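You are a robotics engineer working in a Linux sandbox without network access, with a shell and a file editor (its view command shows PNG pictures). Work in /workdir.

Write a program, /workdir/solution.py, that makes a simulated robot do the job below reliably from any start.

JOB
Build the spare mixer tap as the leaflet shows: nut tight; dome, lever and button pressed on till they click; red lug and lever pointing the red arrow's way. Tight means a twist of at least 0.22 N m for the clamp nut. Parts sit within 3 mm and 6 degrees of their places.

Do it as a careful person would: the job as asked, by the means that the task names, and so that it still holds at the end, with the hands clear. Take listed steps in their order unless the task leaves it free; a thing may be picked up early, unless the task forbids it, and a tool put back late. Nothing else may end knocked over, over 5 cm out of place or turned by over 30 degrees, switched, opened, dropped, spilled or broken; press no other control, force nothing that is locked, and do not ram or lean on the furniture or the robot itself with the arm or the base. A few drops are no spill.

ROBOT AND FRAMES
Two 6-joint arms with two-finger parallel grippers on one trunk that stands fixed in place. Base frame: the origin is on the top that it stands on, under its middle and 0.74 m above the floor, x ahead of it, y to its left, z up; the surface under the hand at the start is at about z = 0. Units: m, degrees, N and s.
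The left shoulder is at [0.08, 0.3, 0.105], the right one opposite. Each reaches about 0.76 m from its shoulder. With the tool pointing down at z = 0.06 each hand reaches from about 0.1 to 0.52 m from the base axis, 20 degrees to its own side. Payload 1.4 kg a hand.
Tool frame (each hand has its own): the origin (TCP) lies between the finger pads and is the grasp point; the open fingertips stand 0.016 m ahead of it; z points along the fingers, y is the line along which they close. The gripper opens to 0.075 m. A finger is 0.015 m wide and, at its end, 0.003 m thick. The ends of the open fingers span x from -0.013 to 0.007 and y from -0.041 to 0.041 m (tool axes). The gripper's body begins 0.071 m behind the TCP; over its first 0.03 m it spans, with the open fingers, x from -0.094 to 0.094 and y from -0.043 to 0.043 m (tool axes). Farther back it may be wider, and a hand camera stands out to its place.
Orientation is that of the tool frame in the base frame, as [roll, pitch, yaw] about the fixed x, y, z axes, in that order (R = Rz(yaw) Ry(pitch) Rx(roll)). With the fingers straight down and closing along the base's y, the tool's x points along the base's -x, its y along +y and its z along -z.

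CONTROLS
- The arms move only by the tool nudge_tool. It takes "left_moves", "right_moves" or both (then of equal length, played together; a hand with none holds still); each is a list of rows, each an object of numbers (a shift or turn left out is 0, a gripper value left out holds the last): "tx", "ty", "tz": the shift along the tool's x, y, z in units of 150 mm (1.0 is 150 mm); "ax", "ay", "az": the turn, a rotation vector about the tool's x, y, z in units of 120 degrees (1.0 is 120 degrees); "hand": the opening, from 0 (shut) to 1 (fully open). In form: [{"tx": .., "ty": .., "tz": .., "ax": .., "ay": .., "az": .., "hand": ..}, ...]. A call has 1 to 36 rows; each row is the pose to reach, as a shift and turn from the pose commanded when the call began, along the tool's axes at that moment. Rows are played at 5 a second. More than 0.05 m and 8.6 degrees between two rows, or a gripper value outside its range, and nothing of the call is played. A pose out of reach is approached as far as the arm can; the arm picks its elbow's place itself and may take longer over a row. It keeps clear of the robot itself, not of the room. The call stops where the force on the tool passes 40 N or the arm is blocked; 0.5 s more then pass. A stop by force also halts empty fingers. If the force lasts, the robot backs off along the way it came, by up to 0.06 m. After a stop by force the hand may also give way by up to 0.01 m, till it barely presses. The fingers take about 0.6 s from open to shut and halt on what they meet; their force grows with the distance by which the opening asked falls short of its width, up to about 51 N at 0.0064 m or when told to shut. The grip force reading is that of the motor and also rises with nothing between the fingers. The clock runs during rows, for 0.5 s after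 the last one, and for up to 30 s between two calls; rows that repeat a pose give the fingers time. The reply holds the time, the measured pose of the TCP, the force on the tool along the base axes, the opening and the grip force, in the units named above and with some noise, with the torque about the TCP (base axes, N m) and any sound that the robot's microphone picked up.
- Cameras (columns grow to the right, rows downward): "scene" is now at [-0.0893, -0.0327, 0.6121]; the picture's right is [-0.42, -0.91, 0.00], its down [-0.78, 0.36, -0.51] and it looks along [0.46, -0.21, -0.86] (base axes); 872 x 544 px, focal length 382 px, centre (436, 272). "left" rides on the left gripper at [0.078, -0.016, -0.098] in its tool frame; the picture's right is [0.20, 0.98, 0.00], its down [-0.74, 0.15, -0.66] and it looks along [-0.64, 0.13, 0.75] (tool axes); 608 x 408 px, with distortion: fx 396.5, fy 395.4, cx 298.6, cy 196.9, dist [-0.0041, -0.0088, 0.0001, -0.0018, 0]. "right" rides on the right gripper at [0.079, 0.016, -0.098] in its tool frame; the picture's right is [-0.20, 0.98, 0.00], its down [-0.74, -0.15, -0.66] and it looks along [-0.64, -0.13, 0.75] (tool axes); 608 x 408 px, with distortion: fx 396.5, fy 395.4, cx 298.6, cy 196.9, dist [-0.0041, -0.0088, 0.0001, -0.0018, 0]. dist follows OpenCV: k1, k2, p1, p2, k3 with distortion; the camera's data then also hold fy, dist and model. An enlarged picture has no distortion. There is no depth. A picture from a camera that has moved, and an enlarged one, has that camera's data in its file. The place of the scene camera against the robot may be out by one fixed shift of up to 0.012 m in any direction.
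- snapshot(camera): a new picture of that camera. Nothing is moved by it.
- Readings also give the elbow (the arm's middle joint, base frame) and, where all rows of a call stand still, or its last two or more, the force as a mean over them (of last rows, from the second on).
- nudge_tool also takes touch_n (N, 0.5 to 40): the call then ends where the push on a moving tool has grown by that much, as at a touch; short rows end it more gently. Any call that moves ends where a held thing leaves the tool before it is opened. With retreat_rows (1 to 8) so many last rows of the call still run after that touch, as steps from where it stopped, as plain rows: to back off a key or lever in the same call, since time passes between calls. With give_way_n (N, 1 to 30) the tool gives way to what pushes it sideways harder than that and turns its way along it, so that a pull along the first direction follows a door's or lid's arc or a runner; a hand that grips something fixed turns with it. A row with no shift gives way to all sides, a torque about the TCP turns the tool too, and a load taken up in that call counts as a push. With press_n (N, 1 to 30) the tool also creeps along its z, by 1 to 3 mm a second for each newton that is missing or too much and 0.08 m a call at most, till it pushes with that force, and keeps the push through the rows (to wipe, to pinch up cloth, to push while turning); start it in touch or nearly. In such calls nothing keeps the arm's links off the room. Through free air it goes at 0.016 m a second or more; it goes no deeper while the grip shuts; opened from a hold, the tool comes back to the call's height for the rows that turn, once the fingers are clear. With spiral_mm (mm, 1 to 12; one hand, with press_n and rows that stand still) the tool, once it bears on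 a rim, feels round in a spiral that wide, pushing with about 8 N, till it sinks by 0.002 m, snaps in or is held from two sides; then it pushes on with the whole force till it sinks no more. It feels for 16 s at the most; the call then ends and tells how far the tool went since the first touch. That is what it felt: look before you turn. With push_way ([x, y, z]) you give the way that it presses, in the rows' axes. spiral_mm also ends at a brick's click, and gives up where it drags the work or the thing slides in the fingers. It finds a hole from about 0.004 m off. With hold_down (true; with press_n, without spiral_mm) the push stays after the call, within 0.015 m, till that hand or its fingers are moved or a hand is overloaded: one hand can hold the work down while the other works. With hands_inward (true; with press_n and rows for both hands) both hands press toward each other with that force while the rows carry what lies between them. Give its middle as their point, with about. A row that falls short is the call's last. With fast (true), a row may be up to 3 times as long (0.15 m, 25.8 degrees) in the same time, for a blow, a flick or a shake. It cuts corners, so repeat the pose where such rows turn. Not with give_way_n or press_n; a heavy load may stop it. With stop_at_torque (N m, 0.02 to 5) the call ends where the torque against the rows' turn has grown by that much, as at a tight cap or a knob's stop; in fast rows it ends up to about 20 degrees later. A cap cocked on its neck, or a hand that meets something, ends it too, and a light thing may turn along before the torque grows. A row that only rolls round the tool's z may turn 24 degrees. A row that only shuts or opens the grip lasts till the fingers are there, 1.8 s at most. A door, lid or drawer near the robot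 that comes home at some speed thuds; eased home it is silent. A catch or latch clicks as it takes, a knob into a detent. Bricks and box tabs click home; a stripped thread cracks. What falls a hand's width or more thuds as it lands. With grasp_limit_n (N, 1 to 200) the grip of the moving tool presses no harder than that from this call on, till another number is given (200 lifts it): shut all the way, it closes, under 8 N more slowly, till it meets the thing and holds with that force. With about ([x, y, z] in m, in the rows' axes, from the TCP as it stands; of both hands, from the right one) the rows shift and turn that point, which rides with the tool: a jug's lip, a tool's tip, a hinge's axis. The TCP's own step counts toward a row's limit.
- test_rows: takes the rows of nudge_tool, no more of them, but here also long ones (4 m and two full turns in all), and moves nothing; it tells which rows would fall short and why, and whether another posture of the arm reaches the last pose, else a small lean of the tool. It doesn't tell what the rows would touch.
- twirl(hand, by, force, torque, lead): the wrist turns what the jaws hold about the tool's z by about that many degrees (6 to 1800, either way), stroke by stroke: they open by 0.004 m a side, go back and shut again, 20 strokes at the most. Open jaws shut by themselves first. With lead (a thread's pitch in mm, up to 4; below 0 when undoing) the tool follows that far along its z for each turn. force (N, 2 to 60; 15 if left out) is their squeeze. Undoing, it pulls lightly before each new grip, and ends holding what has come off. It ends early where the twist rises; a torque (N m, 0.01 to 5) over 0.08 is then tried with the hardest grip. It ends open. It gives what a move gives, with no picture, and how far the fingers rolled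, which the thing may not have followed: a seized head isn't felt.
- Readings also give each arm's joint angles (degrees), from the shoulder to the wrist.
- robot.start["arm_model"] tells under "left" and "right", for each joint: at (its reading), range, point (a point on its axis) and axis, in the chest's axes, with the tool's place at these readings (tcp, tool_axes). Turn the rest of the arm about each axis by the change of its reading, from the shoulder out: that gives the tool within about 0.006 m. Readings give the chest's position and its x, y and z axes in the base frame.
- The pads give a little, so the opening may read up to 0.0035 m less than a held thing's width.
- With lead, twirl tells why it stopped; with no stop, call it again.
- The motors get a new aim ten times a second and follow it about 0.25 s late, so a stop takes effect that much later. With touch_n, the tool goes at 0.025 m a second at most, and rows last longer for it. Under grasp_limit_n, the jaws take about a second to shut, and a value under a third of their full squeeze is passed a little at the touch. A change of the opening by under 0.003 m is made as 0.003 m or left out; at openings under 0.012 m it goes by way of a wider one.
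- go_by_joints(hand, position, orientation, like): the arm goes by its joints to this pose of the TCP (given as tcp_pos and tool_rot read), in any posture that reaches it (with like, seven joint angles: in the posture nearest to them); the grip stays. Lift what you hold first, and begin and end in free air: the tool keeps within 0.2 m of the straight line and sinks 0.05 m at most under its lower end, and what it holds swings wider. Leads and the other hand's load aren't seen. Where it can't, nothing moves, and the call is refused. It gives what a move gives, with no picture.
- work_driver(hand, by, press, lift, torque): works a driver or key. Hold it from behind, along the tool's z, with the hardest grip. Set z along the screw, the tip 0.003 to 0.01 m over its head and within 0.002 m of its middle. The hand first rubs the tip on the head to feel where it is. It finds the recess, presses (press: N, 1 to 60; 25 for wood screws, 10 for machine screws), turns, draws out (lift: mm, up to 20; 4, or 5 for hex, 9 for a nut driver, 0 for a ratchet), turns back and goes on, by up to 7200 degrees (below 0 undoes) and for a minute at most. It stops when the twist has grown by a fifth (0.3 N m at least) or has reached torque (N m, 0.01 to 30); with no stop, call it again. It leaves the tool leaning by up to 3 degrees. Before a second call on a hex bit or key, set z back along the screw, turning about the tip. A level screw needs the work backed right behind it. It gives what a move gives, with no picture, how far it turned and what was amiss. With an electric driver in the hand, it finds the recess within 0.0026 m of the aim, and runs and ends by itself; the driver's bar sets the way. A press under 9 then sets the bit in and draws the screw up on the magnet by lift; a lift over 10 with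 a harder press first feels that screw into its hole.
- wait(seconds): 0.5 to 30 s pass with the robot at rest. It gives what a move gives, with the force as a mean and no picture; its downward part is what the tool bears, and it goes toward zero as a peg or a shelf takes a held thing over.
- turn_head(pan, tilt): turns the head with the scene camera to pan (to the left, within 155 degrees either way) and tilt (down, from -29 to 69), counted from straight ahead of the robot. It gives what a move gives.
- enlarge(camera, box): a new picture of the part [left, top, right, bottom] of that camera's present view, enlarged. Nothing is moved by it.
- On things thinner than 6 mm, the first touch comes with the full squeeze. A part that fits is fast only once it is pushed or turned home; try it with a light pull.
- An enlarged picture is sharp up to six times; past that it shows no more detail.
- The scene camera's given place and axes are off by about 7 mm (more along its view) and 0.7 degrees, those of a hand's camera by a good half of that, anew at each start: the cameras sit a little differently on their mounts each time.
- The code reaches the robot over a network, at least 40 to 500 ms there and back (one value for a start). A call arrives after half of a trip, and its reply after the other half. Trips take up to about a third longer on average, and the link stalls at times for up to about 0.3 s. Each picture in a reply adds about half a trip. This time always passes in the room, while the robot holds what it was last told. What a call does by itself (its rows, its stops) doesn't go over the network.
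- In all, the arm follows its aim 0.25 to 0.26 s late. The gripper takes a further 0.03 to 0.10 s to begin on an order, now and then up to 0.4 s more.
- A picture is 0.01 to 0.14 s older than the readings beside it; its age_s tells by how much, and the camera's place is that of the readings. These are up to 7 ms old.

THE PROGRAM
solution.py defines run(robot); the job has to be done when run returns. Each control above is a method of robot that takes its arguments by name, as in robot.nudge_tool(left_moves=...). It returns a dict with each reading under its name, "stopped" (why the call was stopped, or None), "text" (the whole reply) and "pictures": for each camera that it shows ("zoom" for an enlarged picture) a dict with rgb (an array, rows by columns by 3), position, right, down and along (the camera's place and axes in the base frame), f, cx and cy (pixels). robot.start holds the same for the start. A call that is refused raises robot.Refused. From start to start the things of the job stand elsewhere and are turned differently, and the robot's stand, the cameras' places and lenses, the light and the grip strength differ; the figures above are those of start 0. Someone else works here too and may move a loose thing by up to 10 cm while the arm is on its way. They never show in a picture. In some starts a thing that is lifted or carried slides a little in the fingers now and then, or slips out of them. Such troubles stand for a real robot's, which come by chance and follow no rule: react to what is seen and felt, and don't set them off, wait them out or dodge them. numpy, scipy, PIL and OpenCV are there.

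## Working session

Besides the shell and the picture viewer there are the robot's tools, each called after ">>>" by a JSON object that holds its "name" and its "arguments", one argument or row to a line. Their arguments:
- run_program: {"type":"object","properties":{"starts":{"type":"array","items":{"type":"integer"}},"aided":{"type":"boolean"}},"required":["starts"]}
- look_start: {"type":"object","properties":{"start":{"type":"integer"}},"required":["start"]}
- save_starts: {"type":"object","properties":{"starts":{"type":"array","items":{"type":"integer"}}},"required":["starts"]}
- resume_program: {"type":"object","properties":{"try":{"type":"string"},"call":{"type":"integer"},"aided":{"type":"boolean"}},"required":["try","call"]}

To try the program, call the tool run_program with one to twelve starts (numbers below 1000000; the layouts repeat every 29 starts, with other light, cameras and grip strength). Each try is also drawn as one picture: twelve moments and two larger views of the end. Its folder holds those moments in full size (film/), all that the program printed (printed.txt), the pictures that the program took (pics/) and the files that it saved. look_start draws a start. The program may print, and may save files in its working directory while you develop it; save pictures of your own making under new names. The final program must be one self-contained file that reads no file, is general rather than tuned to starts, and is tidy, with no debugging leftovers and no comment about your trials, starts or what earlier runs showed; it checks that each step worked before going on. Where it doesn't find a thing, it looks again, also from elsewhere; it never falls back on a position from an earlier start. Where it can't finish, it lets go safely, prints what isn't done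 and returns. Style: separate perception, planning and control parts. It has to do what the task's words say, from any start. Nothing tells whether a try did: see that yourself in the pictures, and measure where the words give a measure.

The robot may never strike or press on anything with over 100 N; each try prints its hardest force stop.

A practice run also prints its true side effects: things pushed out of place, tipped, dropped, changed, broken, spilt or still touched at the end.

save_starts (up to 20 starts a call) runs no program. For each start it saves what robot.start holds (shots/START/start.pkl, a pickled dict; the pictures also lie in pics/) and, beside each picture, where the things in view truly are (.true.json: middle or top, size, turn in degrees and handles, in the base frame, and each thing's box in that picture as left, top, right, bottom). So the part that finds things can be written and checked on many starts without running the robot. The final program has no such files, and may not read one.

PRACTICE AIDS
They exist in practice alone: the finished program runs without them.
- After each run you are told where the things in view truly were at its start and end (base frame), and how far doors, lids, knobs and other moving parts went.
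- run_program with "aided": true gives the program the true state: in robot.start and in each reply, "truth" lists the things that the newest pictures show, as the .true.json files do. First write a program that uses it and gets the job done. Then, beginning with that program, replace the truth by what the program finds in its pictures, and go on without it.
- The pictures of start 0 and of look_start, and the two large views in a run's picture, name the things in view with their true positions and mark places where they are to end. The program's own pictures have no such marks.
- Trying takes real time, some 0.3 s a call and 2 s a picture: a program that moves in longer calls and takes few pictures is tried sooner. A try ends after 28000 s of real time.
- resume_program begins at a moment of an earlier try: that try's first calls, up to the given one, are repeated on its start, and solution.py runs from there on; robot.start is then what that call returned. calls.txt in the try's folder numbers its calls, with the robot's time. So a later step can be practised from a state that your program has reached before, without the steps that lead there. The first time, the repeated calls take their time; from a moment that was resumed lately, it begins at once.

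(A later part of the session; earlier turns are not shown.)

```bash
cd /workdir; cat src/f_planning.py
```

```text
# ======================================================================================
# PLANNING: the room and the free paths through it
# ======================================================================================

FAR = 0.05
ROBOT_SOLIDS = [disc(58, 0, 70), disc(30, 0, 700)]
SCENE_EYE = np.array([-0.09, -0.02, 0.61])
PARKED = {"left": np.array([25, -42, 12, 80, 0, 0]) * DEG, "right": np.array([-25, -42, 12, 80, 0, 0]) * DEG}
FINGERTIP_BALLS = np.r_[(BALL_FINGER != 0) & (HAND_BALLS[:, 2] > -0.01), np.zeros(len(LINK_BALLS), bool)]


def other_side(side):
    return "left" if side == "right" else "right"


def distance(solids, points, radii=0.0):
    """Gap between each ball and the nearest solid, FAR at the most."""
    flat = points.reshape(-1, 3).astype(np.float32)
    reach = FAR + np.max(radii)
    gaps = np.full(len(flat), reach, np.float32)
    if not len(flat):
        return gaps.reshape(points.shape[:-1])
    columns, low, high = flat.T.copy(), flat.min(0), flat.max(0)
    for T, half, rounding in solids:
        middle, size = T[:3, 3], np.abs(T[:3, :3]) @ half + reach
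        if (middle + size < low).any() or (middle - size > high).any():
            continue
        near = np.flatnonzero(np.abs(columns[2] - middle[2]) < size[2])
        for axis in (1, 0):
            near = near[np.abs(columns[axis, near] - middle[axis]) < size[axis]]
        x, y, z = (np.abs((flat[near] - middle) @ T[:3, :3]) - (half - (rounding, rounding, 0))).T
        side = np.hypot(np.maximum(x, 0), np.maximum(y, 0)) + np.minimum(np.maximum(x, y), 0) - rounding
        gap = np.hypot(np.maximum(side, 0), np.maximum(z, 0)) + np.minimum(np.maximum(side, z), 0)
        gaps[near] = np.minimum(gaps[near], gap)
    return np.minimum(gaps.reshape(points.shape[:-1]) - radii, FAR)


class Thing:
    """A shape at a pose; fitted once it is part of the tap."""

    def __init__(self, shape, T, fitted=False):
        self.shape, self.T, self.fitted = shape, T, fitted

    def solids(self):
        return placed(self.shape.solids, self.T)

    def middle(self):
        return apply(self.T, self.shape.middle)


class Room:
    """What is known to stand on the table, the mat's borders and the walls behind them, and the arms."""

    def __init__(self):
        self.things, self.walls, self.arms = [], [], {}
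        self.board = self.mat = None

    def all(self, shape, fitted=False):
        return [thing for thing in self.things if thing.shape is shape and thing.fitted == fitted]

    def solids(self, without=(), fitted=True):
        return ROBOT_SOLIDS + self.walls + [solid for thing in self.things if thing not in without
                                            and (fitted or not thing.fitted) for solid in thing.solids()]

    def arm_solids(self, side, q):
        centres, radii = self.arms[side].balls(q, FULL_OPENING)
        chosen = np.r_[0, np.flatnonzero(BALL_FINGER < 0)[0], np.flatnonzero(radii > 0.02)]
        return [(pose(c), np.full(3, max(r, 0.04)), max(r, 0.04)) for c, r in zip(centres[chosen], radii[chosen])] \
            + placed([disc(55, -105, 40), block(-38, 38, -102, 102, -105, -95)], self.arms[side].base)

    def space(self, side, without=(), other=None):
        """The free space of one arm, with the other one parked or at the given joints."""
        idle = other_side(side)
        others = self.arm_solids(idle, PARKED[idle] if other is None else other)
        return Space(self.arms[side], self.solids(without) + others, self.solids(without, fitted=False) + others)

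    def on_tap(self, T):
        return norm(T[:2, 3] - self.board.T[:2, 3]) < 0.012 and T[2, 3] > 0.03 and tilt_of(T) < 25 * DEG

    def lift(self, thing):
        """How far a thing has to be raised straight up before it is free."""
        if self.on_tap(thing.T):
            top = max(other.T[2, 3] + other.shape.top for other in self.things
                      if other.fitted and other.shape is not SPOUT)
            return max(0.01, top + 0.008 - thing.T[2, 3])
        return 0.055 if thing.shape is SPOUT and tilt_of(thing.T) < 8 * DEG else 0.025


class Space:
    """Collision tests for one arm."""

    def __init__(self, arm, solids, loose):
        self.arm, self.loose = arm, loose
        self.solids = solids + placed([block(-38, 38, -102, 102, -105, -98)], arm.base)
        self.column = placed([disc(46, -105, 50)], arm.base)

    def gaps(self, q, opening):
        """Gap of each ball of hand and links to the room, the table and the arm's own column."""
        centres, radii = self.arm.balls(q, opening)
        gaps = np.minimum(distance(self.solids, centres, radii), centres[..., 2] - radii)
        hand = len(HAND_BALLS)
        wary = radii[:hand] + np.where(HAND_BALLS[:, 0] > 0.08, 0.018, 0)
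        gaps[..., :hand] = np.minimum(gaps[..., :hand], distance(self.column, centres[..., :hand, :], wary))
        return gaps

    def load_gap(self, T, shape, solids=None):
        """Least gap of a shape at these poses."""
        return distance((self.solids if solids is None else solids) + self.column, carried(T, shape.skin)).min(-1)

    def crowding(self, q, opening):
        """Cost of standing at these joints: nothing in free air, infinite in collision."""
        gaps = self.gaps(q, opening)
        cost = (np.clip(1 - gaps / np.where(FINGERTIP_BALLS, 0.005, 0.014), 0, 1) ** 2 *
                np.where(FINGERTIP_BALLS, 0.25, 1.5)).sum(-1)
        return np.where((gaps > np.where(FINGERTIP_BALLS, -0.0012, 0.002)).all(-1), cost, np.inf)

    def sight_gap(self, q, point):
        """How near the arm comes to the line from the scene camera to a point."""
        centres, radii = self.arm.balls(q, 0.03)
        way = unit(SCENE_EYE - point)
        along = np.maximum((centres - point) @ way, 0)
        return (np.linalg.norm(centres - point - along[..., None] * way, axis=-1) - radii).min(-1)

    def clearance(self, q, opening, load):
        gap = self.gaps(q, opening).min(-1)
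        if load is not None:
            shape, held = load
            T = self.arm.tool(q) @ held
            gap = np.minimum(gap, np.minimum(self.load_gap(T, shape), carried(T, shape.skin)[..., 2].min(-1)))
        return gap

    def path(self, start, goal, opening, load=None, margin=0.022):
        """Corner points of a free way between two sets of joints, or None."""
        ends = np.array([start, goal])
        end_gaps, end_points = self.clearance(ends, opening, load), self.arm.tool(ends)[:, :3, 3]

        def free(q):
            away = np.linalg.norm(self.arm.tool(q)[:, None, :3, 3] - end_points, axis=2)
            needed = np.minimum(margin, (0.7 * np.maximum(end_gaps, 0) + np.minimum(end_gaps, 0) + 0.2 * away).min(1))
            return self.clearance(q, opening, load) >= needed - 0.0005

        def passable(a, b):
            return free(np.linspace(a, b, 3 + int(np.abs(a - b).max() / 0.02))).all()

        if passable(start, goal):
            return [start, goal]
        chance = np.random.default_rng(0)
        for count, scatter in ((250, 0.25), (700, 0.5)):
            share = np.clip(chance.uniform(-0.4, 1.4, (count, 1)), 0, 1)
            size = scatter * chance.uniform(0.15, 1.2, (count, 1))
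            nodes = start + share * (goal - start) + size * (chance.normal(size=(count, 6)) * (0.7, 1, 1, 1, 0.6, 1)
                                                             - (0, 0.6, 0.2, 0.2, 0, 0))
            nodes = nodes[self.arm.margin(nodes) > 2 * DEG]
            nodes = np.vstack([ends, nodes[free(nodes)][:160]])
            lengths = np.linalg.norm((nodes[:, None] - nodes) * (1.3, 1.3, 1, 0.7, 0.7, 0.5), axis=2) + 0.12
            checked = set()
            for _ in range(400):
                before = dijkstra(lengths, indices=0, return_predecessors=True)[1]
                if before[1] < 0:
                    break
                chain = [1]
                while chain[-1]:
                    chain.append(before[chain[-1]])
                for a, b in zip(chain, chain[1:]):
                    if (a, b) not in checked and not passable(nodes[a], nodes[b]):
                        lengths[a, b] = lengths[b, a] = np.inf
                        break
                    checked.add((a, b))
                else:
                    return list(nodes[chain[::-1]])
        return self.path(start, goal, opening, load, margin / 2) if margin > 0.008 else None

    def posture_cost(self, stations, least=2 * DEG):
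        """Cost of tool poses that follow each other: stations are (stack of poses, openings or None)."""
        joints = [self.arm.joints(T) for T, _ in stations]
        margin = np.min([self.arm.margin(q) for q in joints], axis=0)
        cost = np.where(margin > least, 3 * np.clip(1 - margin / (10 * DEG), 0, 1) ** 2, np.inf)
        cost += 0.3 * np.nan_to_num(joints[0][..., 5] / 2) ** 2
        for q, (_, opening) in zip(joints, stations):
            if opening is not None:
                alive = np.isfinite(cost)
                cost[alive] += self.crowding(q[alive], np.broadcast_to(opening, cost.shape)[alive]) / 2
        return cost


def viewpoints(space, mark, near, far, margin, seed):
    """Sets of joints, in free air, at which the hand's camera sees a point from a distance in that range."""
    arm, chance, count = space.arm, np.random.default_rng(seed), 6000
    toward = mark - arm.base[:3, 3]
    R = (turns(2, math.atan2(toward[1], toward[0]) + chance.uniform(-1.3, 1.3, count))
         @ turns(1, -chance.uniform(-0.3, 0.8, count)) @ np.diag([-1.0, 1, -1]) @ turns(2, chance.normal(0, 0.3, count)))
    rays = unit(np.c_[chance.uniform(-0.3, 0.3, count), chance.uniform(-0.35, 0.0, count), np.ones(count)])
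    T = np.tile(np.eye(4), (count, 1, 1))
    T[:, :3, :3] = R
    T[:, :3, 3] = mark - np.einsum("nij,nj->ni", R, apply(arm.mount, rays * chance.uniform(near, far, (count, 1))))
    q = arm.joints(T)
    q = q[arm.margin(q) > 4 * DEG][:600]
    return q[space.gaps(q, FULL_OPENING).min(1) > margin]


def next_board_view(space, board, start, seed):
    """Joints from which a view of the board tells most about the arm, for little travel."""
    arm, mark = space.arm, (board.T @ POST_MARK)[:3, 3]
    q = viewpoints(space, mark, 0.17, 0.3, 0.045 if len(arm.sightings) < 2 else 0.025, seed)
    if not len(q):
        raise Trouble("the board cannot be seen from anywhere")
    rim = apply(board.T, BOARD.skin[np.abs(BOARD.skin[:, 2] - DECK * MM) < 1e-4])
    seen = carried(np.linalg.inv(arm.tool(q) @ arm.mount), rim)
    share = (np.abs(seen[..., :2]) < seen[..., 2:] * (0.72, 0.48)).all(-1).mean(1)
    known = arm.sensitivity(np.array([s[0] for s in arm.sightings]).reshape(-1, 6), mark).reshape(-1, len(arm.x))
    J = arm.sensitivity(q, mark)
    gain = np.linalg.slogdet(np.eye(len(arm.x)) + known.T @ known + J.transpose(0, 2, 1) @ J)[1]
    return q[np.argmax(gain - 0.8 * np.abs(q - start).max(1) + 12 * np.minimum(share, 0.75))]


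# ======================================================================================
# PLANNING: the leaflet's steps, and the grasps with which each part gets home
# ======================================================================================

BACK_OFF = 0.045
HOVER = 0.007
LEANS = np.arange(-30, 46, 5) * DEG
HEADINGS = np.arange(0, 360, 10) * DEG


def opened(width):
    return np.minimum(width + 0.016, FULL_OPENING)


def pinch(heading, lean, lowest, level, behind=0.0):
    """Tool pose whose fingers reach down to the height lowest and cross the part's axis at the height level,
    or as far behind it as given (millimetres)."""
    tip = lowest + 5.7 * abs(math.sin(lean))
    ahead = (level - tip) * math.tan(lean) - behind
    return turn_z(heading) @ shift(ahead * MM, 0, tip * MM) @ tool_axes(0, lean) @ pose(-FINGERTIP)


def lean_cost(lean):
    return ((lean - 12 * DEG) / (25 * DEG)) ** 2 * 0.7


class Grasps:
    """Tool poses in a part's frame, from rows of (pose, width in millimetres, cost, family, fit for fitting).

    Grasps of one family differ only by the part's own symmetry.
    """

    def __init__(self, shape, rows):
        T, width, cost, family, fits = (np.array(column) for column in zip(*rows))
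        width, keep = width * MM, np.ones(len(T), bool)
        for opening, back, least in ((width + 0.002, 0, -0.0007), (opened(width), 0, 0.002),
                                     (opened(width), BACK_OFF / 2, 0.002), (opened(width), BACK_OFF, 0.002)):
            gaps = distance(shape.solids, hand_ball_centres(T @ shift(z=-back), opening), HAND_BALLS[:, 3])
            keep &= (gaps > np.where(BALL_FINGER != 0, least, 0.006)).all(1)
        self.T, self.width, self.cost, self.fits = T[keep], width[keep], cost[keep], fits[keep]
        self.family = np.unique(family[keep], return_inverse=True)[1]
        self.first = np.unique(self.family, return_index=True)[1]


def round_grasps(width, lowest, level, symmetric=True, fits=True):
    return [(pinch(heading, lean, lowest, level), width, lean_cost(lean), 100 * i + (0 if symmetric else k), fits)
            for i, lean in enumerate(LEANS) for k, heading in enumerate(HEADINGS)]


def plate_grasps(width, depths):
    """Grasps across a long plate near its hole, from (lowest, cost) pairs."""
    choices = [(lean, behind, *depth) for lean in LEANS for behind in (-20, 0, 20, 35) for depth in depths]
    return [(pinch(heading, lean, lowest, 6, behind), width, lean_cost(lean) + abs(behind) / 40 + cost, k, True)
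            for k, (lean, behind, lowest, cost) in enumerate(choices) for heading in (90 * DEG, 270 * DEG)]


def cartridge_grasps():
    """The cartridge is fitted by its stem; round its body it can only be moved."""
    return round_grasps(28, 3, 15, symmetric=False, fits=False) + [
        (pinch(k * 90 * DEG, lean, 34, 46), 7.0 if k % 2 else 10.2, lean_cost(lean) + 0.3 * (1 - k % 2),
         100 * i + 50 + k, True) for i, lean in enumerate(LEANS) for k in range(4)]


def spout_grasps():
    """Grasps round the pipe; away from the point of balance the spout may droop in the fingers."""
    rows = [(shift(x * MM, 0, z * MM) @ turn_y(-40 * DEG) @ turn_x(roll * DEG) @ tool_axes(flip, lean * DEG)
             @ shift(x=2 * MM), width, cost + (lean / 50) ** 2)
            for x, z, width, cost in ((97, 81, 26, 0), (78, 64.7, 24.7, 0.5), (60, 49.4, 23.6, 1.5))
            for flip in (0, math.pi) for roll in range(-90, 91, 15) for lean in range(-45, 46, 15)]
    return [row + (k, True) for k, row in enumerate(rows)]


class Step:
    """One picture of the leaflet. Heights (millimetres) are those of the part's origin: where it meets the
    tap, where it has been led onto each narrow place, and where it comes to rest."""

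    def __init__(self, shape, grasps, squeeze, yaws, heights, rest=np.eye(4)):
        self.shape, self.grasps, self.squeeze = shape, Grasps(shape, grasps), squeeze
        self.yaws, self.rest = np.array(yaws), rest
        self.entry, *self.stages, self.home = np.array(heights) * MM
        self.keyed = len(yaws) < 3

    def targets(self, board):
        return np.array([board @ shift(z=self.home) @ turn_z(yaw) for yaw in self.yaws])


def leaflet_steps():
    ring = round_grasps(48, 0, 10.5)
    return [Step(GASKET, plate_grasps(56, ((-2.5, 0), (0, 1))), 20, (0, math.pi), (POST_TOP, 119, 100, 55, DECK)),
            Step(PLATE, plate_grasps(55, ((0, 0),)), 50, (0, math.pi), (POST_TOP, 119, 100, 56, 45)),
            Step(RING, ring, 16, HEADINGS, (POST_TOP, 119, 100, 62, 56)),
            Step(SPOUT, spout_grasps(), 60, HEADINGS, (POST_TOP, 119, 104, 70, 64),
                 rest=shift(z=12.3 * MM) @ turn_y(30 * DEG)),
            Step(RING, ring, 16, HEADINGS, (POST_TOP, 119, 105.2)),
            Step(CARTRIDGE, cartridge_grasps(), 30, (0,), (POST_TOP, 119, 109, 105)),
            Step(NUT, round_grasps(43, 3, 14), 35, HEADINGS, (156.5, 131, 121)),
            Step(DOME, round_grasps(50, 2, 13), 60, HEADINGS, (156.5, 138, 126, 114.5)),
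            Step(LEVER, round_grasps(36, 2, 13, symmetric=False), 60, (0,), (156.5, 149, 141)),
            Step(BUTTON, round_grasps(17, 0, 9), 60, HEADINGS, (168.5, 163))]


def taking_costs(space, T, lift, grasps, chosen):
    """Cost of taking (or setting down) a thing at pose T with each chosen grasp."""
    at, width = T @ grasps.T[chosen], grasps.width[chosen]
    return space.posture_cost([(at, opened(width)), (at @ shift(z=-BACK_OFF / 2), opened(width)),
                               (at @ shift(z=-BACK_OFF), opened(width)), (raised(at, lift), width)])


def fitting_costs(space, step, board, grips, widths, least=3.5 * DEG):
    """Cost of fitting a part held by each grip (tool in the part's frame), for each of the step's yaws."""
    targets, rise = step.targets(board), step.entry + HOVER - step.home
    gap = np.minimum(space.load_gap(targets, step.shape, space.loose),
                     space.load_gap(raised(targets, rise), step.shape, space.loose))
    at, width = targets[None] @ grips[:, None], widths[:, None]
    low = raised(at, 0.003 * (step.shape is GASKET))
    cost = space.posture_cost([(low, opened(width)), (raised(at, rise), width), (raised(at, rise / 2), width),
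                               (low @ shift(z=-BACK_OFF), opened(width))], least)
    cost += np.where(gap > 0.004, 2 * np.clip(1 - gap / 0.04, 0, 1) ** 2, np.inf)
    if step.shape is SPOUT:
        alive = np.isfinite(cost)
        gap = space.sight_gap(space.arm.joints(raised(at[alive], rise)), apply(board, (0, 0, step.entry + 0.03)))
        cost[alive] += np.where(gap > 0.015, 2 * np.clip(1 - gap / 0.05, 0, 1), np.inf)
        cost += 0.4 * np.abs(wrap(step.yaws))
    return cost


def family_costs(space, step, board):
    """Cost of fitting the part with a grasp of each family."""
    grasps = step.grasps
    costs, first = np.full(len(grasps.first), np.inf), grasps.first[grasps.fits[grasps.first]]
    costs[grasps.family[first]] = fitting_costs(space, step, board, grasps.T[first], grasps.width[first]).min(1)
    return costs


def free_spots(room, thing, step):
    """Poses on the mat at which the thing could be set down, and how cramped each is."""
    yaws = HEADINGS[::3] if step.keyed or step.shape is SPOUT else [0]
    spots = np.array([shift(x, y) @ turn_z(yaw) @ step.rest for x in np.arange(0.12, 0.55, 0.035)
                      for y in np.arange(-0.65, 0.65, 0.035) for yaw in yaws])
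    skins = carried(spots, thing.shape.skin)
    bases = [solid for arm in room.arms.values() for solid in placed([block(-50, 50, -105, 105, -105, 50)], arm.base)]
    gap = distance(room.solids([thing]) + bases, skins).min(1)
    on_mat = (skins[:, :, :2] @ room.mat[:, :2].T + room.mat[:, 2] < -0.03).all((1, 2))
    keep = (gap > 0.012) & on_mat
    return spots[keep], 2 * (1 - gap[keep] / FAR) ** 2


class Carry:
    """Which arm takes a part with which grasp, and the spot at which it is set down if it can't go home at once."""

    def __init__(self, cost, side, grasp, spot=None):
        self.cost, self.side, self.grasp, self.spot = cost, side, grasp, spot


def plan_carry(room, thing, step, fines):
    """The cheapest way home for a part, at once or by way of the mat; fines add to the cost of each arm's grasps."""
    grasps, spaces, takes, fits, plans = step.grasps, {}, {}, {}, []
    for side in room.arms:
        spaces[side] = space = room.space(side, [thing])
        takes[side] = grasps.cost + fines[side] + taking_costs(space, thing.T, room.lift(thing), grasps, slice(None))
        fits[side] = family_costs(space, step, room.board.T)
        total = takes[side] + fits[side][grasps.family]
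        plans.append(Carry(total.min(), side, int(total.argmin())))
    if min(plan.cost for plan in plans) > 5.5 + min(fit.min() for fit in fits.values()):
        plans += plan_relays(room, thing, step, spaces, takes, fits)
    return min(plans, key=lambda plan: plan.cost)


def plan_relays(room, thing, step, spaces, takes, fits):
    """Carries to spots on the mat from which the part can be taken anew and fitted."""
    grasps = step.grasps
    spots, cramped = free_spots(room, thing, step)
    depth = np.minimum(0, (hand_ball_centres(step.rest @ grasps.T, opened(grasps.width))[..., 2] - HAND_BALLS[:, 3]).min(1))
    legs = []
    for setting_down in (True, False):
        options = {}
        for side, space in spaces.items():
            if setting_down:
                by_family = np.full(len(grasps.first), np.inf)
                np.minimum.at(by_family, grasps.family, takes[side])
            else:
                by_family = fits[side] + grasps.cost[grasps.first]
            cost = np.where(depth < -0.0012, np.inf, by_family[grasps.family])
            usable = np.flatnonzero(cost < cost.min() + 3) if np.isfinite(cost.min()) else []
            if len(usable):
                chosen = usable[::math.ceil(len(usable) / 47)]
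                at = spots[:, None] @ grasps.T[chosen]
                reach = space.posture_cost([(at, None), (raised(at, 0.03), None)])
                options[side] = chosen, cost[chosen], (reach + cost[chosen]).min(1)
        if not options:
            return []
        legs.append(options)
    hopes = cramped + sum(np.min([hope for _, _, hope in options.values()], axis=0) for options in legs)
    hopes += np.linalg.norm(spots[:, :2, 3] - thing.T[:2, 3], axis=1)
    plans = []
    for k in np.argsort(hopes)[:min(150, np.isfinite(hopes).sum())]:
        if plans and min(plan.cost for plan in plans) < hopes[k] + 3.0:
            break
        best = []
        for options in legs:
            costs = [(cost + taking_costs(spaces[side], spots[k], 0.025, grasps, chosen), side, chosen)
                     for side, (chosen, cost, _) in options.items()]
            best.append(min((c.min(), side, chosen[c.argmin()]) for c, side, chosen in costs))
        (down, side, grasp), (up, _, _) = best
        kin = np.flatnonzero(grasps.family == grasps.family[grasp])
        taken = kin[takes[side][kin].argmin()]
        plans.append(Carry(down + up + cramped[k] + 2.0, side, int(taken),
                           spots[k] @ grasps.T[grasp] @ inv(grasps.T[taken])))
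    return plans


def leading_run(cost, q):
    """For each row of poses along an arc: how many of them, from the first on, can be passed without a jump."""
    smooth = np.nan_to_num(np.abs(np.diff(q, axis=1, prepend=q[:, :1])).max(-1), nan=9.0) < 25 * DEG
    return np.cumprod(np.isfinite(cost) & smooth, axis=1).sum(1)


def plan_stroke(space, T, grasps):
    """For the nut at pose T: the grasp at which the best clockwise stroke begins, and that stroke's angle."""
    at = T @ grasps.T
    cost = space.posture_cost([(at, opened(grasps.width)), (raised(at, -0.005), opened(grasps.width))], 4 * DEG)
    ends = cost + space.posture_cost([(at @ shift(z=-BACK_OFF), opened(grasps.width))])
    start = np.arange(len(at))
    arcs = start[:, None] - start[:, None] % len(HEADINGS) + (start[:, None] - np.arange(19)) % len(HEADINGS)
    count = leading_run(ends[arcs], space.arm.joints(at)[arcs])
    merit = np.where(np.arange(19) < count[:, None], np.arange(19) - 2 * np.maximum.accumulate(cost[arcs], axis=1), -99)
    grasp, steps = np.unravel_index(np.argmax(merit - grasps.cost[:, None]), merit.shape)
    return int(grasp), steps * 10 * DEG


def swivel_arcs(room, spout, yaw):
    """The spout's poses along each free way round from where it points to that yaw, the shorter first."""
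    now = yaw_of(inv(room.board.T) @ spout.T)
    short = wrap(yaw - now)
    solids = room.solids(fitted=False) + [solid for side in room.arms for solid in room.arm_solids(side, PARKED[side])]
    for angle in (short, short - math.copysign(2 * math.pi, short)):
        arc = np.array([room.board.T @ shift(z=spout.T[2, 3]) @ turn_z(now + a)
                        for a in np.linspace(0, angle, 2 + int(abs(angle) / (8 * DEG)))])
        gaps = distance(solids, carried(arc, SPOUT.skin)).min(1)
        if gaps.min() >= min(0.012, gaps[0] - 0.002, gaps[-1] - 0.002):
            yield arc


def plan_swivel(space, arc, grips, widths, costs):
    """The grip that takes the spout farthest along an arc: (merit, grip, number of the arc's poses passed)."""
    at, width = arc[None] @ grips[:, None], widths[:, None]
    cost = space.posture_cost([(at, opened(width))], 3 * DEG)
    count = leading_run(cost, space.arm.joints(at))
    ends = np.full(cost.shape, np.inf)
    alive = np.arange(len(arc)) < count[:, None]
    ends[alive] = space.posture_cost([(at[alive] @ shift(z=-BACK_OFF), np.broadcast_to(opened(width), cost.shape)[alive])])
    merit = np.arange(len(arc)) + 4 * (np.arange(len(arc)) == len(arc) - 1) \
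        - np.maximum.accumulate(cost, axis=1) - ends - ends[:, :1] - costs[:, None]
    merit[:, 0] = -np.inf
    grip, last = np.unravel_index(np.argmax(merit), merit.shape)
    return merit[grip, last], int(grip), int(last) + 1


def hindrance(room, spout, yaw, steps):
    """Cost of the hardest of these steps while the spout points along that yaw."""
    before, worst = spout.T, 0.0
    spout.T = room.board.T @ shift(z=before[2, 3]) @ turn_z(yaw)
    spaces = [room.space(side) for side in room.arms]
    for step in steps:
        costs = [(family_costs(space, step, room.board.T) + step.grasps.cost[step.grasps.first]).min() for space in spaces]
        if step.shape is NUT:
            span = max(plan_stroke(space, room.board.T @ shift(z=step.home), step.grasps)[1] for space in spaces)
            costs = [min(costs) + 2 * max(0, 100 * DEG / (span + 1e-6) - 1)]
        worst = max(worst, min(costs))
    spout.T = before
    return worst


def best_spout_yaw(room, spout, steps):
    """Where the spout should point during these steps: the arrow's way, unless it is in the hands' way there."""
    best = hindrance(room, spout, 0.0, steps), 0.0
    for yaw in np.array([30, -30, 60, -60, 90, -90, 120, -120]) * DEG:
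        trouble = 2.0 + 0.5 * abs(yaw)
        if trouble < best[0] and next(swivel_arcs(room, spout, yaw), None) is not None:
            best = min(best, (trouble + hindrance(room, spout, yaw, steps), yaw))
    return best[1]
```

```bash
cd /workdir; cat src/g_control.py src/h_skills.py
```

```text
# ======================================================================================
# CONTROL: the robot's calls, and moving one hand along joint paths
# ======================================================================================

ROW_KEYS = ("tx", "ty", "tz", "ax", "ay", "az")
ROW_UNITS = np.array([0.15] * 3 + [120 * DEG] * 3)
ROW_SHIFT, ROW_TURN, ROWS_PER_CALL = 0.04, 7.2 * DEG, 24
FRICTION_LAG = np.array([0.15, 0.24, 0.22, 0.22, 0.22, 0.22]) * DEG


class Trouble(Exception):
    """A step did not work out."""


class Rig:
    """The robot, with its newest readings."""

    def __init__(self, robot):
        self.robot, self.readings = robot, dict(robot.start)
        self.lenses = {name: View(picture) for name, picture in robot.start["pictures"].items()}

    def call(self, name, **arguments):
        try:
            reply = getattr(self.robot, name)(**arguments)
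        except self.robot.Refused as refusal:
            raise Trouble(f"{name} was refused: {refusal}")
        self.readings.update(reply)
        return reply

    def picture(self, camera, around=None):
        """A new view, enlarged round some points in the camera's frame if they are given."""
        if around is None:
            return View(self.call("snapshot", camera=camera)["pictures"][camera])
        lens = self.lenses[camera]
        size = np.array([lens.width, lens.height], float)
        uv = np.clip(lens.pixels(around.reshape(-1, 3)), 0, size)
        half = size / 2 * np.clip((np.ptp(uv, axis=0) / size).max(), 1 / 6, 1)
        middle = np.clip((uv.min(0) + uv.max(0)) / 2, half, size - half)
        box_ = [int(round(v)) for v in (*(middle - half), *(middle + half))]
        return View(self.call("enlarge", camera=camera, box=box_)["pictures"]["zoom"])


class Hand:
    """Moves one arm. Joints are as the robot reads them; poses are true ones, by the arm's model."""

    def __init__(self, rig, side, arm):
        self.rig, self.side, self.arm = rig, side, arm
        self.aim = self.read_pose()
        self.goal, self.trim = self.q(), np.zeros(6)
        self.weight, self.push = np.zeros(4), np.zeros(6)
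        self.clicks = 0

    def reading(self, name):
        return np.array(self.rig.readings[f"{self.side}_{name}"], float)

    def read_pose(self):
        return pose(self.reading("tcp_pos"),
                    Rotation.from_euler("xyz", self.reading("tool_rot"), degrees=True).as_matrix())

    def q(self):
        return inverse(inv(ARM_BASES[self.side]) @ self.read_pose(), stretch=True)

    def tool(self):
        return self.arm.tool(self.q())

    def camera(self):
        return self.tool() @ self.arm.mount

    def opening(self):
        return float(self.reading("opening"))

    def picture(self, around=None):
        """A new view from the hand's camera, enlarged round some points in the base frame."""
        view = self.rig.picture(self.side, None if around is None else apply(inv(self.camera()), around))
        view.T = self.camera()
        return view

    def nudge(self, poses, opening=None, **options):
        """One call through commanded poses; tells whether it ran to its end."""
        rows = [dict(zip(ROW_KEYS, map(float, untwist(inv(self.aim) @ T) / ROW_UNITS))) for T in poses]
        if opening is not None:
            for row in rows:
                row["hand"] = float(np.clip(opening / FULL_OPENING, 0, 1))
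        reply = self.rig.call("nudge_tool", **{f"{self.side}_moves": rows}, **options)
        self.clicks += "click" in reply["text"]
        if reply["stopped"] or "out of reach" in reply["text"]:
            self.aim, self.goal, self.trim, self.push = self.read_pose(), self.q(), np.zeros(6), np.zeros(6)
            return False
        self.aim = poses[-1]
        return True

    def command(self, q, push):
        """Joints to ask for so that the soft arm stands at q, bears its load and exerts the push
        (force and torque at the tool's origin, along the base's axes)."""
        T = forward(q + self.arm.zeros)[0]
        lift = self.weight[0] * UP
        wrench = push + np.r_[lift, np.cross(T[:3, :3] @ self.weight[1:], lift)]
        return q + self.trim + jacobian(q + self.arm.zeros, T[:3, 3]).T @ wrench / JOINT_STIFFNESS

    def follow(self, path, push=0.0, pace=1.0, hold=0, opening=None, **options):
        """Glides through a dense path of joints while the push changes evenly to the one given."""
        if np.isnan(path).any():
            raise Trouble("a pose is out of reach")
        pushes = np.linspace(self.push, push + np.zeros(6), len(path) + 1)[1:]
        commands = []
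        for q, step, wrench in zip(path, np.diff(path, axis=0, prepend=self.goal[None]), pushes):
            self.trim += (FRICTION_LAG * np.sign(step) - self.trim) * (1 - np.exp(-np.abs(step) / (0.5 * DEG)))
            commands.append(self.command(q, wrench))
        commands = np.array(commands)
        T = np.concatenate([[inv(ARM_BASES[self.side]) @ self.aim], forward(commands)[0]])
        commands = np.vstack([inverse(T[0], stretch=True), commands])
        turn = Rotation.from_matrix(T[1:, :3, :3] @ T[:-1, :3, :3].transpose(0, 2, 1)).magnitude()
        effort = np.maximum(np.linalg.norm(np.diff(T[:, :3, 3], axis=0), axis=1) / ROW_SHIFT, turn / ROW_TURN) / pace
        effort = np.r_[0, np.cumsum(effort + 1e-9)]
        count = math.ceil(effort[-1] + 1.6) if effort[-1] > 0.4 else 1
        speeds = np.minimum(1, np.minimum(0.5 * (np.arange(count) + 1), 0.3 * (count - np.arange(count))))
        marks = np.r_[np.cumsum(speeds) / speeds.sum(), np.ones(hold)] * effort[-1]
        poses = ARM_BASES[self.side] @ forward(np.array([np.interp(marks, effort, c) for c in commands.T]).T)[0]
        self.goal, self.push = path[-1], pushes[-1]
        calls = np.array_split(poses, math.ceil(len(poses) / ROWS_PER_CALL))
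        return all(self.nudge(chunk, opening, **options) for chunk in calls)

    def through(self, corners, **options):
        return self.follow(np.vstack([np.linspace(a, b, 25) for a, b in zip(corners, corners[1:])]), **options)

    def line(self, *targets, **options):
        """Moves the tool along straight lines through true poses."""
        stops = [self.arm.tool(self.goal), *targets]
        poses = [moved(A, share * offset(A, B)) for A, B in zip(stops, targets) for share in np.linspace(0, 1, 12)]
        return self.follow(self.arm.joints(np.array(poses)), **options)

    def miss(self, point=np.zeros(3)):
        """How far a point of the tool, and the tool's axes, are from where they should be."""
        return offset(self.tool() @ pose(point), self.arm.tool(self.goal) @ pose(point))

    def settle(self, within, upright, point=FINGERTIP, tries=3):
        """Closes in on the goal in free air till a point of the tool is within a distance of it, level and upright."""
        for _ in range(tries):
            miss = self.miss(point)
            if max(norm(miss[:2]), 0.04 * norm(miss[3:])) < within and abs(miss[2]) < upright:
                break
            miss[2] *= abs(miss[2]) > upright / 2
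            wanted = moved(self.tool() @ pose(point), miss) @ pose(-point)
            self.trim = np.clip(self.trim + np.nan_to_num(self.arm.joints(wanted) - self.q()), -1.5 * DEG, 1.5 * DEG)
            self.follow(self.goal[None], self.push, hold=1)

    def pressing(self, force, point, torque=(0, 0, 0)):
        """The push with which the hand exerts a force at a point, and a torque."""
        return np.r_[force, np.cross(point - self.arm.tool(self.goal)[:3, 3], force) + torque]

    def fingers(self, opening, squeeze=None):
        """Opens or shuts the grip where it is."""
        options = {} if squeeze is None else {"grasp_limit_n": squeeze}
        self.nudge([self.aim], opening, **options)
        return self.opening()


# ======================================================================================
# CONTROL: the skills from which the job is put together
# ======================================================================================

PARKED = {"left": np.array([25, -42, 12, 80, 0, 0]) * DEG, "right": np.array([-25, -42, 12, 80, 0, 0]) * DEG}


class Worker:
    """The two hands in their room."""

    def __init__(self, robot):
        self.rig, self.room, self.hands, self.loads = Rig(robot), Room(), {}, {}
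        for side in ARM_BASES:
            hand = self.hands[side] = Hand(self.rig, side, None)
            hand.arm = self.room.arms[side] = ArmModel(side, inv(hand.read_pose()) @ self.rig.lenses[side].told)
            self.room.postures[side] = hand.q()
        self.board, self.eye = None, self.rig.lenses["scene"].told

    def space(self, hand, without=()):
        self.room.postures = {side: other.q() for side, other in self.hands.items()}
        return self.room.space(hand.side, list(without) + [thing for thing, _ in self.loads.values()])

    def travel(self, hand, goal, opening=None, margin=0.022):
        """Takes a hand and what it holds to these joints by a free way."""
        thing, held = self.loads.get(hand.side, (None, None))
        opening = hand.opening() if opening is None else opening
        corners = self.space(hand).path(hand.goal, goal, max(opening, hand.opening()),
                                        thing and (thing.shape, held), margin)
        if corners is None:
            raise Trouble("there is no free way")
        if not hand.through(corners, pace=0.8 if thing else 1.0, hold=1, opening=None if thing else opening):
            raise Trouble("the arm was stopped on its way")

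    def park(self, hand):
        if np.abs(hand.goal - PARKED[hand.side]).max() > 2 * DEG:
            self.travel(hand, PARKED[hand.side])

    def blockers(self, hand, view, without=()):
        """The fingers and the things that may hide something in this view."""
        back = inv(view.T)
        near = [thing for thing in self.room.things if thing not in without
                and norm(thing.middle() - view.T[:3, 3]) < 0.25 + thing.shape.radius
                and all(thing is not load for load, _ in self.loads.values())]
        return [(fingers_at(hand.opening()), inv(hand.arm.mount))] + [(t.shape.mesh, back @ t.T) for t in near]

    def calibrate(self, hand):
        """Finds the camera's mount from the fingers, and the arm's true geometry from views of the board."""
        arm, views = hand.arm, []
        for opening in (FULL_OPENING, 0.02):
            hand.fingers(opening)
            views.append((hand.picture(), hand.opening()))
        arm.seen_mount = find_mount(arm.seen_mount, views)
        arm.adopt(arm.x)
        for attempt in range(10):
            if len(arm.sightings) >= 5:
                return
            goal = next_board_view(self.space(hand), self.board, hand.goal, attempt)
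            self.travel(hand, goal, FULL_OPENING, margin=0.022 if len(arm.sightings) > 1 else 0.05)
            view = hand.picture()
            seen, fit = sight_board(view, self.board, self.blockers(hand, view, [self.board]), len(arm.sightings) < 2)
            if fit.support > 0.4 and fit.count > 80:
                arm.learn(hand.q(), seen @ POST_MARK, self.board.T @ POST_MARK, SIGHTING_WEIGHTS)
        if len(arm.sightings) < 3:
            raise Trouble(f"the {hand.side} camera did not find the board")

    def look_at(self, hand, thing, reach=0.012):
        """Looks closely at a loose thing and puts its pose right; tells whether it is there."""
        view = hand.picture(surroundings(thing.T, thing.shape, reach))
        shape = thing.shape
        tilt = 0.05 if shape is SPOUT else 0.006
        turns_ = {CARTRIDGE: (-0.5, 0, 0.5), LEVER: (-0.12, 0, 0.12)}.get(shape, (0,))
        yaw = {CARTRIDGE: 0.4, LEVER: 0.12, SPOUT: 0.05, GASKET: 0.04, PLATE: 0.04}.get(shape, 1e-4)
        T, fit = locate(view, shape.mesh, thing.T, [reach / 2, reach / 2, 0.002, tilt, tilt, yaw],
                        self.blockers(hand, view, [thing]), reach, turns_)
        if fit.support > 0.4:
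            thing.T = T
        return fit.support > 0.4

    def take(self, hand, thing, grip, width, squeeze):
        """Picks a thing up with the tool at the pose grip in the thing's frame."""
        self.travel(hand, hand.arm.joints(thing.T @ grip @ shift(z=-BACK_OFF)), opened(width))
        before = thing.T
        if not self.look_at(hand, thing):
            raise Trouble(f"the {thing.shape.name} is not where it was")
        at = thing.T @ grip
        hand.line(at @ shift(z=-0.7 * BACK_OFF), raised(at, 0.003), pace=0.6, hold=1)
        hand.settle(0.9 * MM, 3 * MM, tries=2)
        on_mat = apply(at, HAND_BALLS[:, :3])[:, 2].min() < 0.003
        hand.line(at, hold=1, push=hand.pressing(-1.5 * on_mat * UP, apply(at, FINGERTIP)))
        if not on_mat:
            hand.settle(1.2 * MM, 1.2 * MM, tries=2)
        T = hand.tool()
        gap = hand.fingers(0.0, squeeze)
        if not -0.0045 < gap - width < 0.003:
            hand.fingers(opened(width))
            hand.line(at @ shift(z=-BACK_OFF))
            raise Trouble(f"the fingers did not close on the {thing.shape.name}")
        held = inv(T) @ thing.T
        held[1, 3] = inv(grip)[1, 3]
        self.loads[hand.side] = thing, held
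        hand.weight = np.r_[thing.shape.weight, apply(held, thing.shape.balance)]
        hand.line(raised(at, lift_of(thing.T)), pace=0.4, hold=1)

    def look_at_load(self, hand, view=None, reach=0.005, blockers=()):
        """Measures how the part lies in the fingers; it may have slid, or swung about the line of the grip."""
        thing, held = self.loads[hand.side]
        if view is None:
            view = hand.picture(surroundings(hand.tool() @ held, thing.shape, 0.012))
        held, fit = locate_held(view, thing.shape, held, hand.arm.mount, hand.opening(), reach, blockers)
        if fit.support > 0.45:
            self.loads[hand.side] = thing, held
        return fit

    def tap_mesh(self):
        return sum((thing.shape.mesh.at(inv(self.board.T) @ thing.T) for thing in self.room.things
                    if thing.fitted and thing is not self.board), BOARD.mesh)

    def watch(self, around):
        """An enlarged view from the scene camera."""
        view = self.rig.picture("scene", apply(inv(self.eye), around))
        view.T = self.eye
        return view

    def look_at_fit(self, hand, height, reach):
        """Measures the held part and the tap in one view; returns the board's pose as it shows from here."""
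        thing, held = self.loads[hand.side]
        tool, board, shape = hand.tool(), self.board.T, thing.shape
        corners = np.vstack([np.eye(3), -np.eye(3)]) * (0.05 if shape in (GASKET, PLATE) else 0.034)
        around = np.vstack([apply(tool @ held, (0, 0, shape.axis_height / 2)) + corners,
                            apply(board, (0, 0, height - 0.02)) + corners])
        view = self.watch(around) if shape is SPOUT else hand.picture(around)
        back, tap, mark = inv(view.T), self.tap_mesh(), board @ shift(z=height)
        fingers = fingers_at(hand.opening()), back @ tool

        def body(x):
            return view, tap, back @ moved(mark, x) @ shift(z=-height)

        pixels = reach * view.focal[0] / norm(mark[:3, 3] - view.T[:3, 3])
        tap_fit = Fit(lambda x: [body(x)], [0.0012] * 3 + [0.003] * 3, [fingers, (shape.mesh, back @ tool @ held)])
        if shape is SPOUT:
            tap_fit.slide(pixels).settle(max(6, pixels / 2))
            held, part_fit = locate_held(view, shape, held, inv(tool) @ view.T, hand.opening(), 3 * reach,
                                         [body(tap_fit.x)[1:]])
        else:
            held, part_fit = locate_held(view, shape, held, hand.arm.mount, hand.opening(), reach, [body(0 * tap_fit.x)[1:]])
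            tap_fit.blockers[1] = shape.mesh, back @ tool @ held
            tap_fit.slide(pixels).settle(max(6, pixels / 2))
        if part_fit.support > 0.45:
            self.loads[hand.side] = thing, held
        return moved(mark, tap_fit.x) @ shift(z=-height), part_fit, tap_fit

    def hover(self, hand, step):
        """Brings the held part exactly over its place; returns the part's pose at home."""
        thing, held = self.loads[hand.side]
        costs = fitting_costs(self.space(hand), step, self.board.T, inv(held)[None], np.array([hand.opening()]))[0]
        if not np.isfinite(costs.min()):
            raise Trouble(f"the {thing.shape.name} cannot be fitted as it is held")
        yaw = step.yaws[costs.argmin()]
        above = shift(z=step.entry + HOVER) @ turn_z(yaw)
        self.travel(hand, hand.arm.joints(raised(self.board.T, 0.004) @ above @ inv(held)))
        for reach in (0.004, 0.002, 0.002, 0.002):
            board = self.look_at_fit(hand, step.entry, reach)[0]
            held = self.loads[hand.side][1]
            miss = offset(hand.tool() @ held, board @ above)
            if norm(miss[:2]) < 0.5 * MM and norm(miss[3:]) < 0.8 * DEG and reach < 0.004:
                break
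            hand.line(board @ above @ inv(held), pace=0.5, hold=1)
            hand.settle(0.4 * MM, upright=3 * MM, point=held[:3, 3])
        return board @ shift(z=step.home) @ turn_z(yaw)

    def lower(self, hand, home, height, pace=0.25, force=0.0):
        """Lowers the held part to a height over its home; tells how far over its home it has got."""
        held = self.loads[hand.side][1]
        hand.line(raised(home, height) @ inv(held), pace=pace, hold=1, push=hand.pressing(-force * UP, home[:3, 3]))
        return (hand.tool() @ held)[2, 3] - home[2, 3]

    def let_go(self, hand, width):
        thing, held = self.loads.pop(hand.side)
        thing.T = hand.tool() @ held
        hand.weight = np.zeros(4)
        hand.line(hand.tool())
        hand.fingers(opened(width))
        hand.line(hand.tool() @ shift(z=-BACK_OFF), pace=0.6)
        return thing
```

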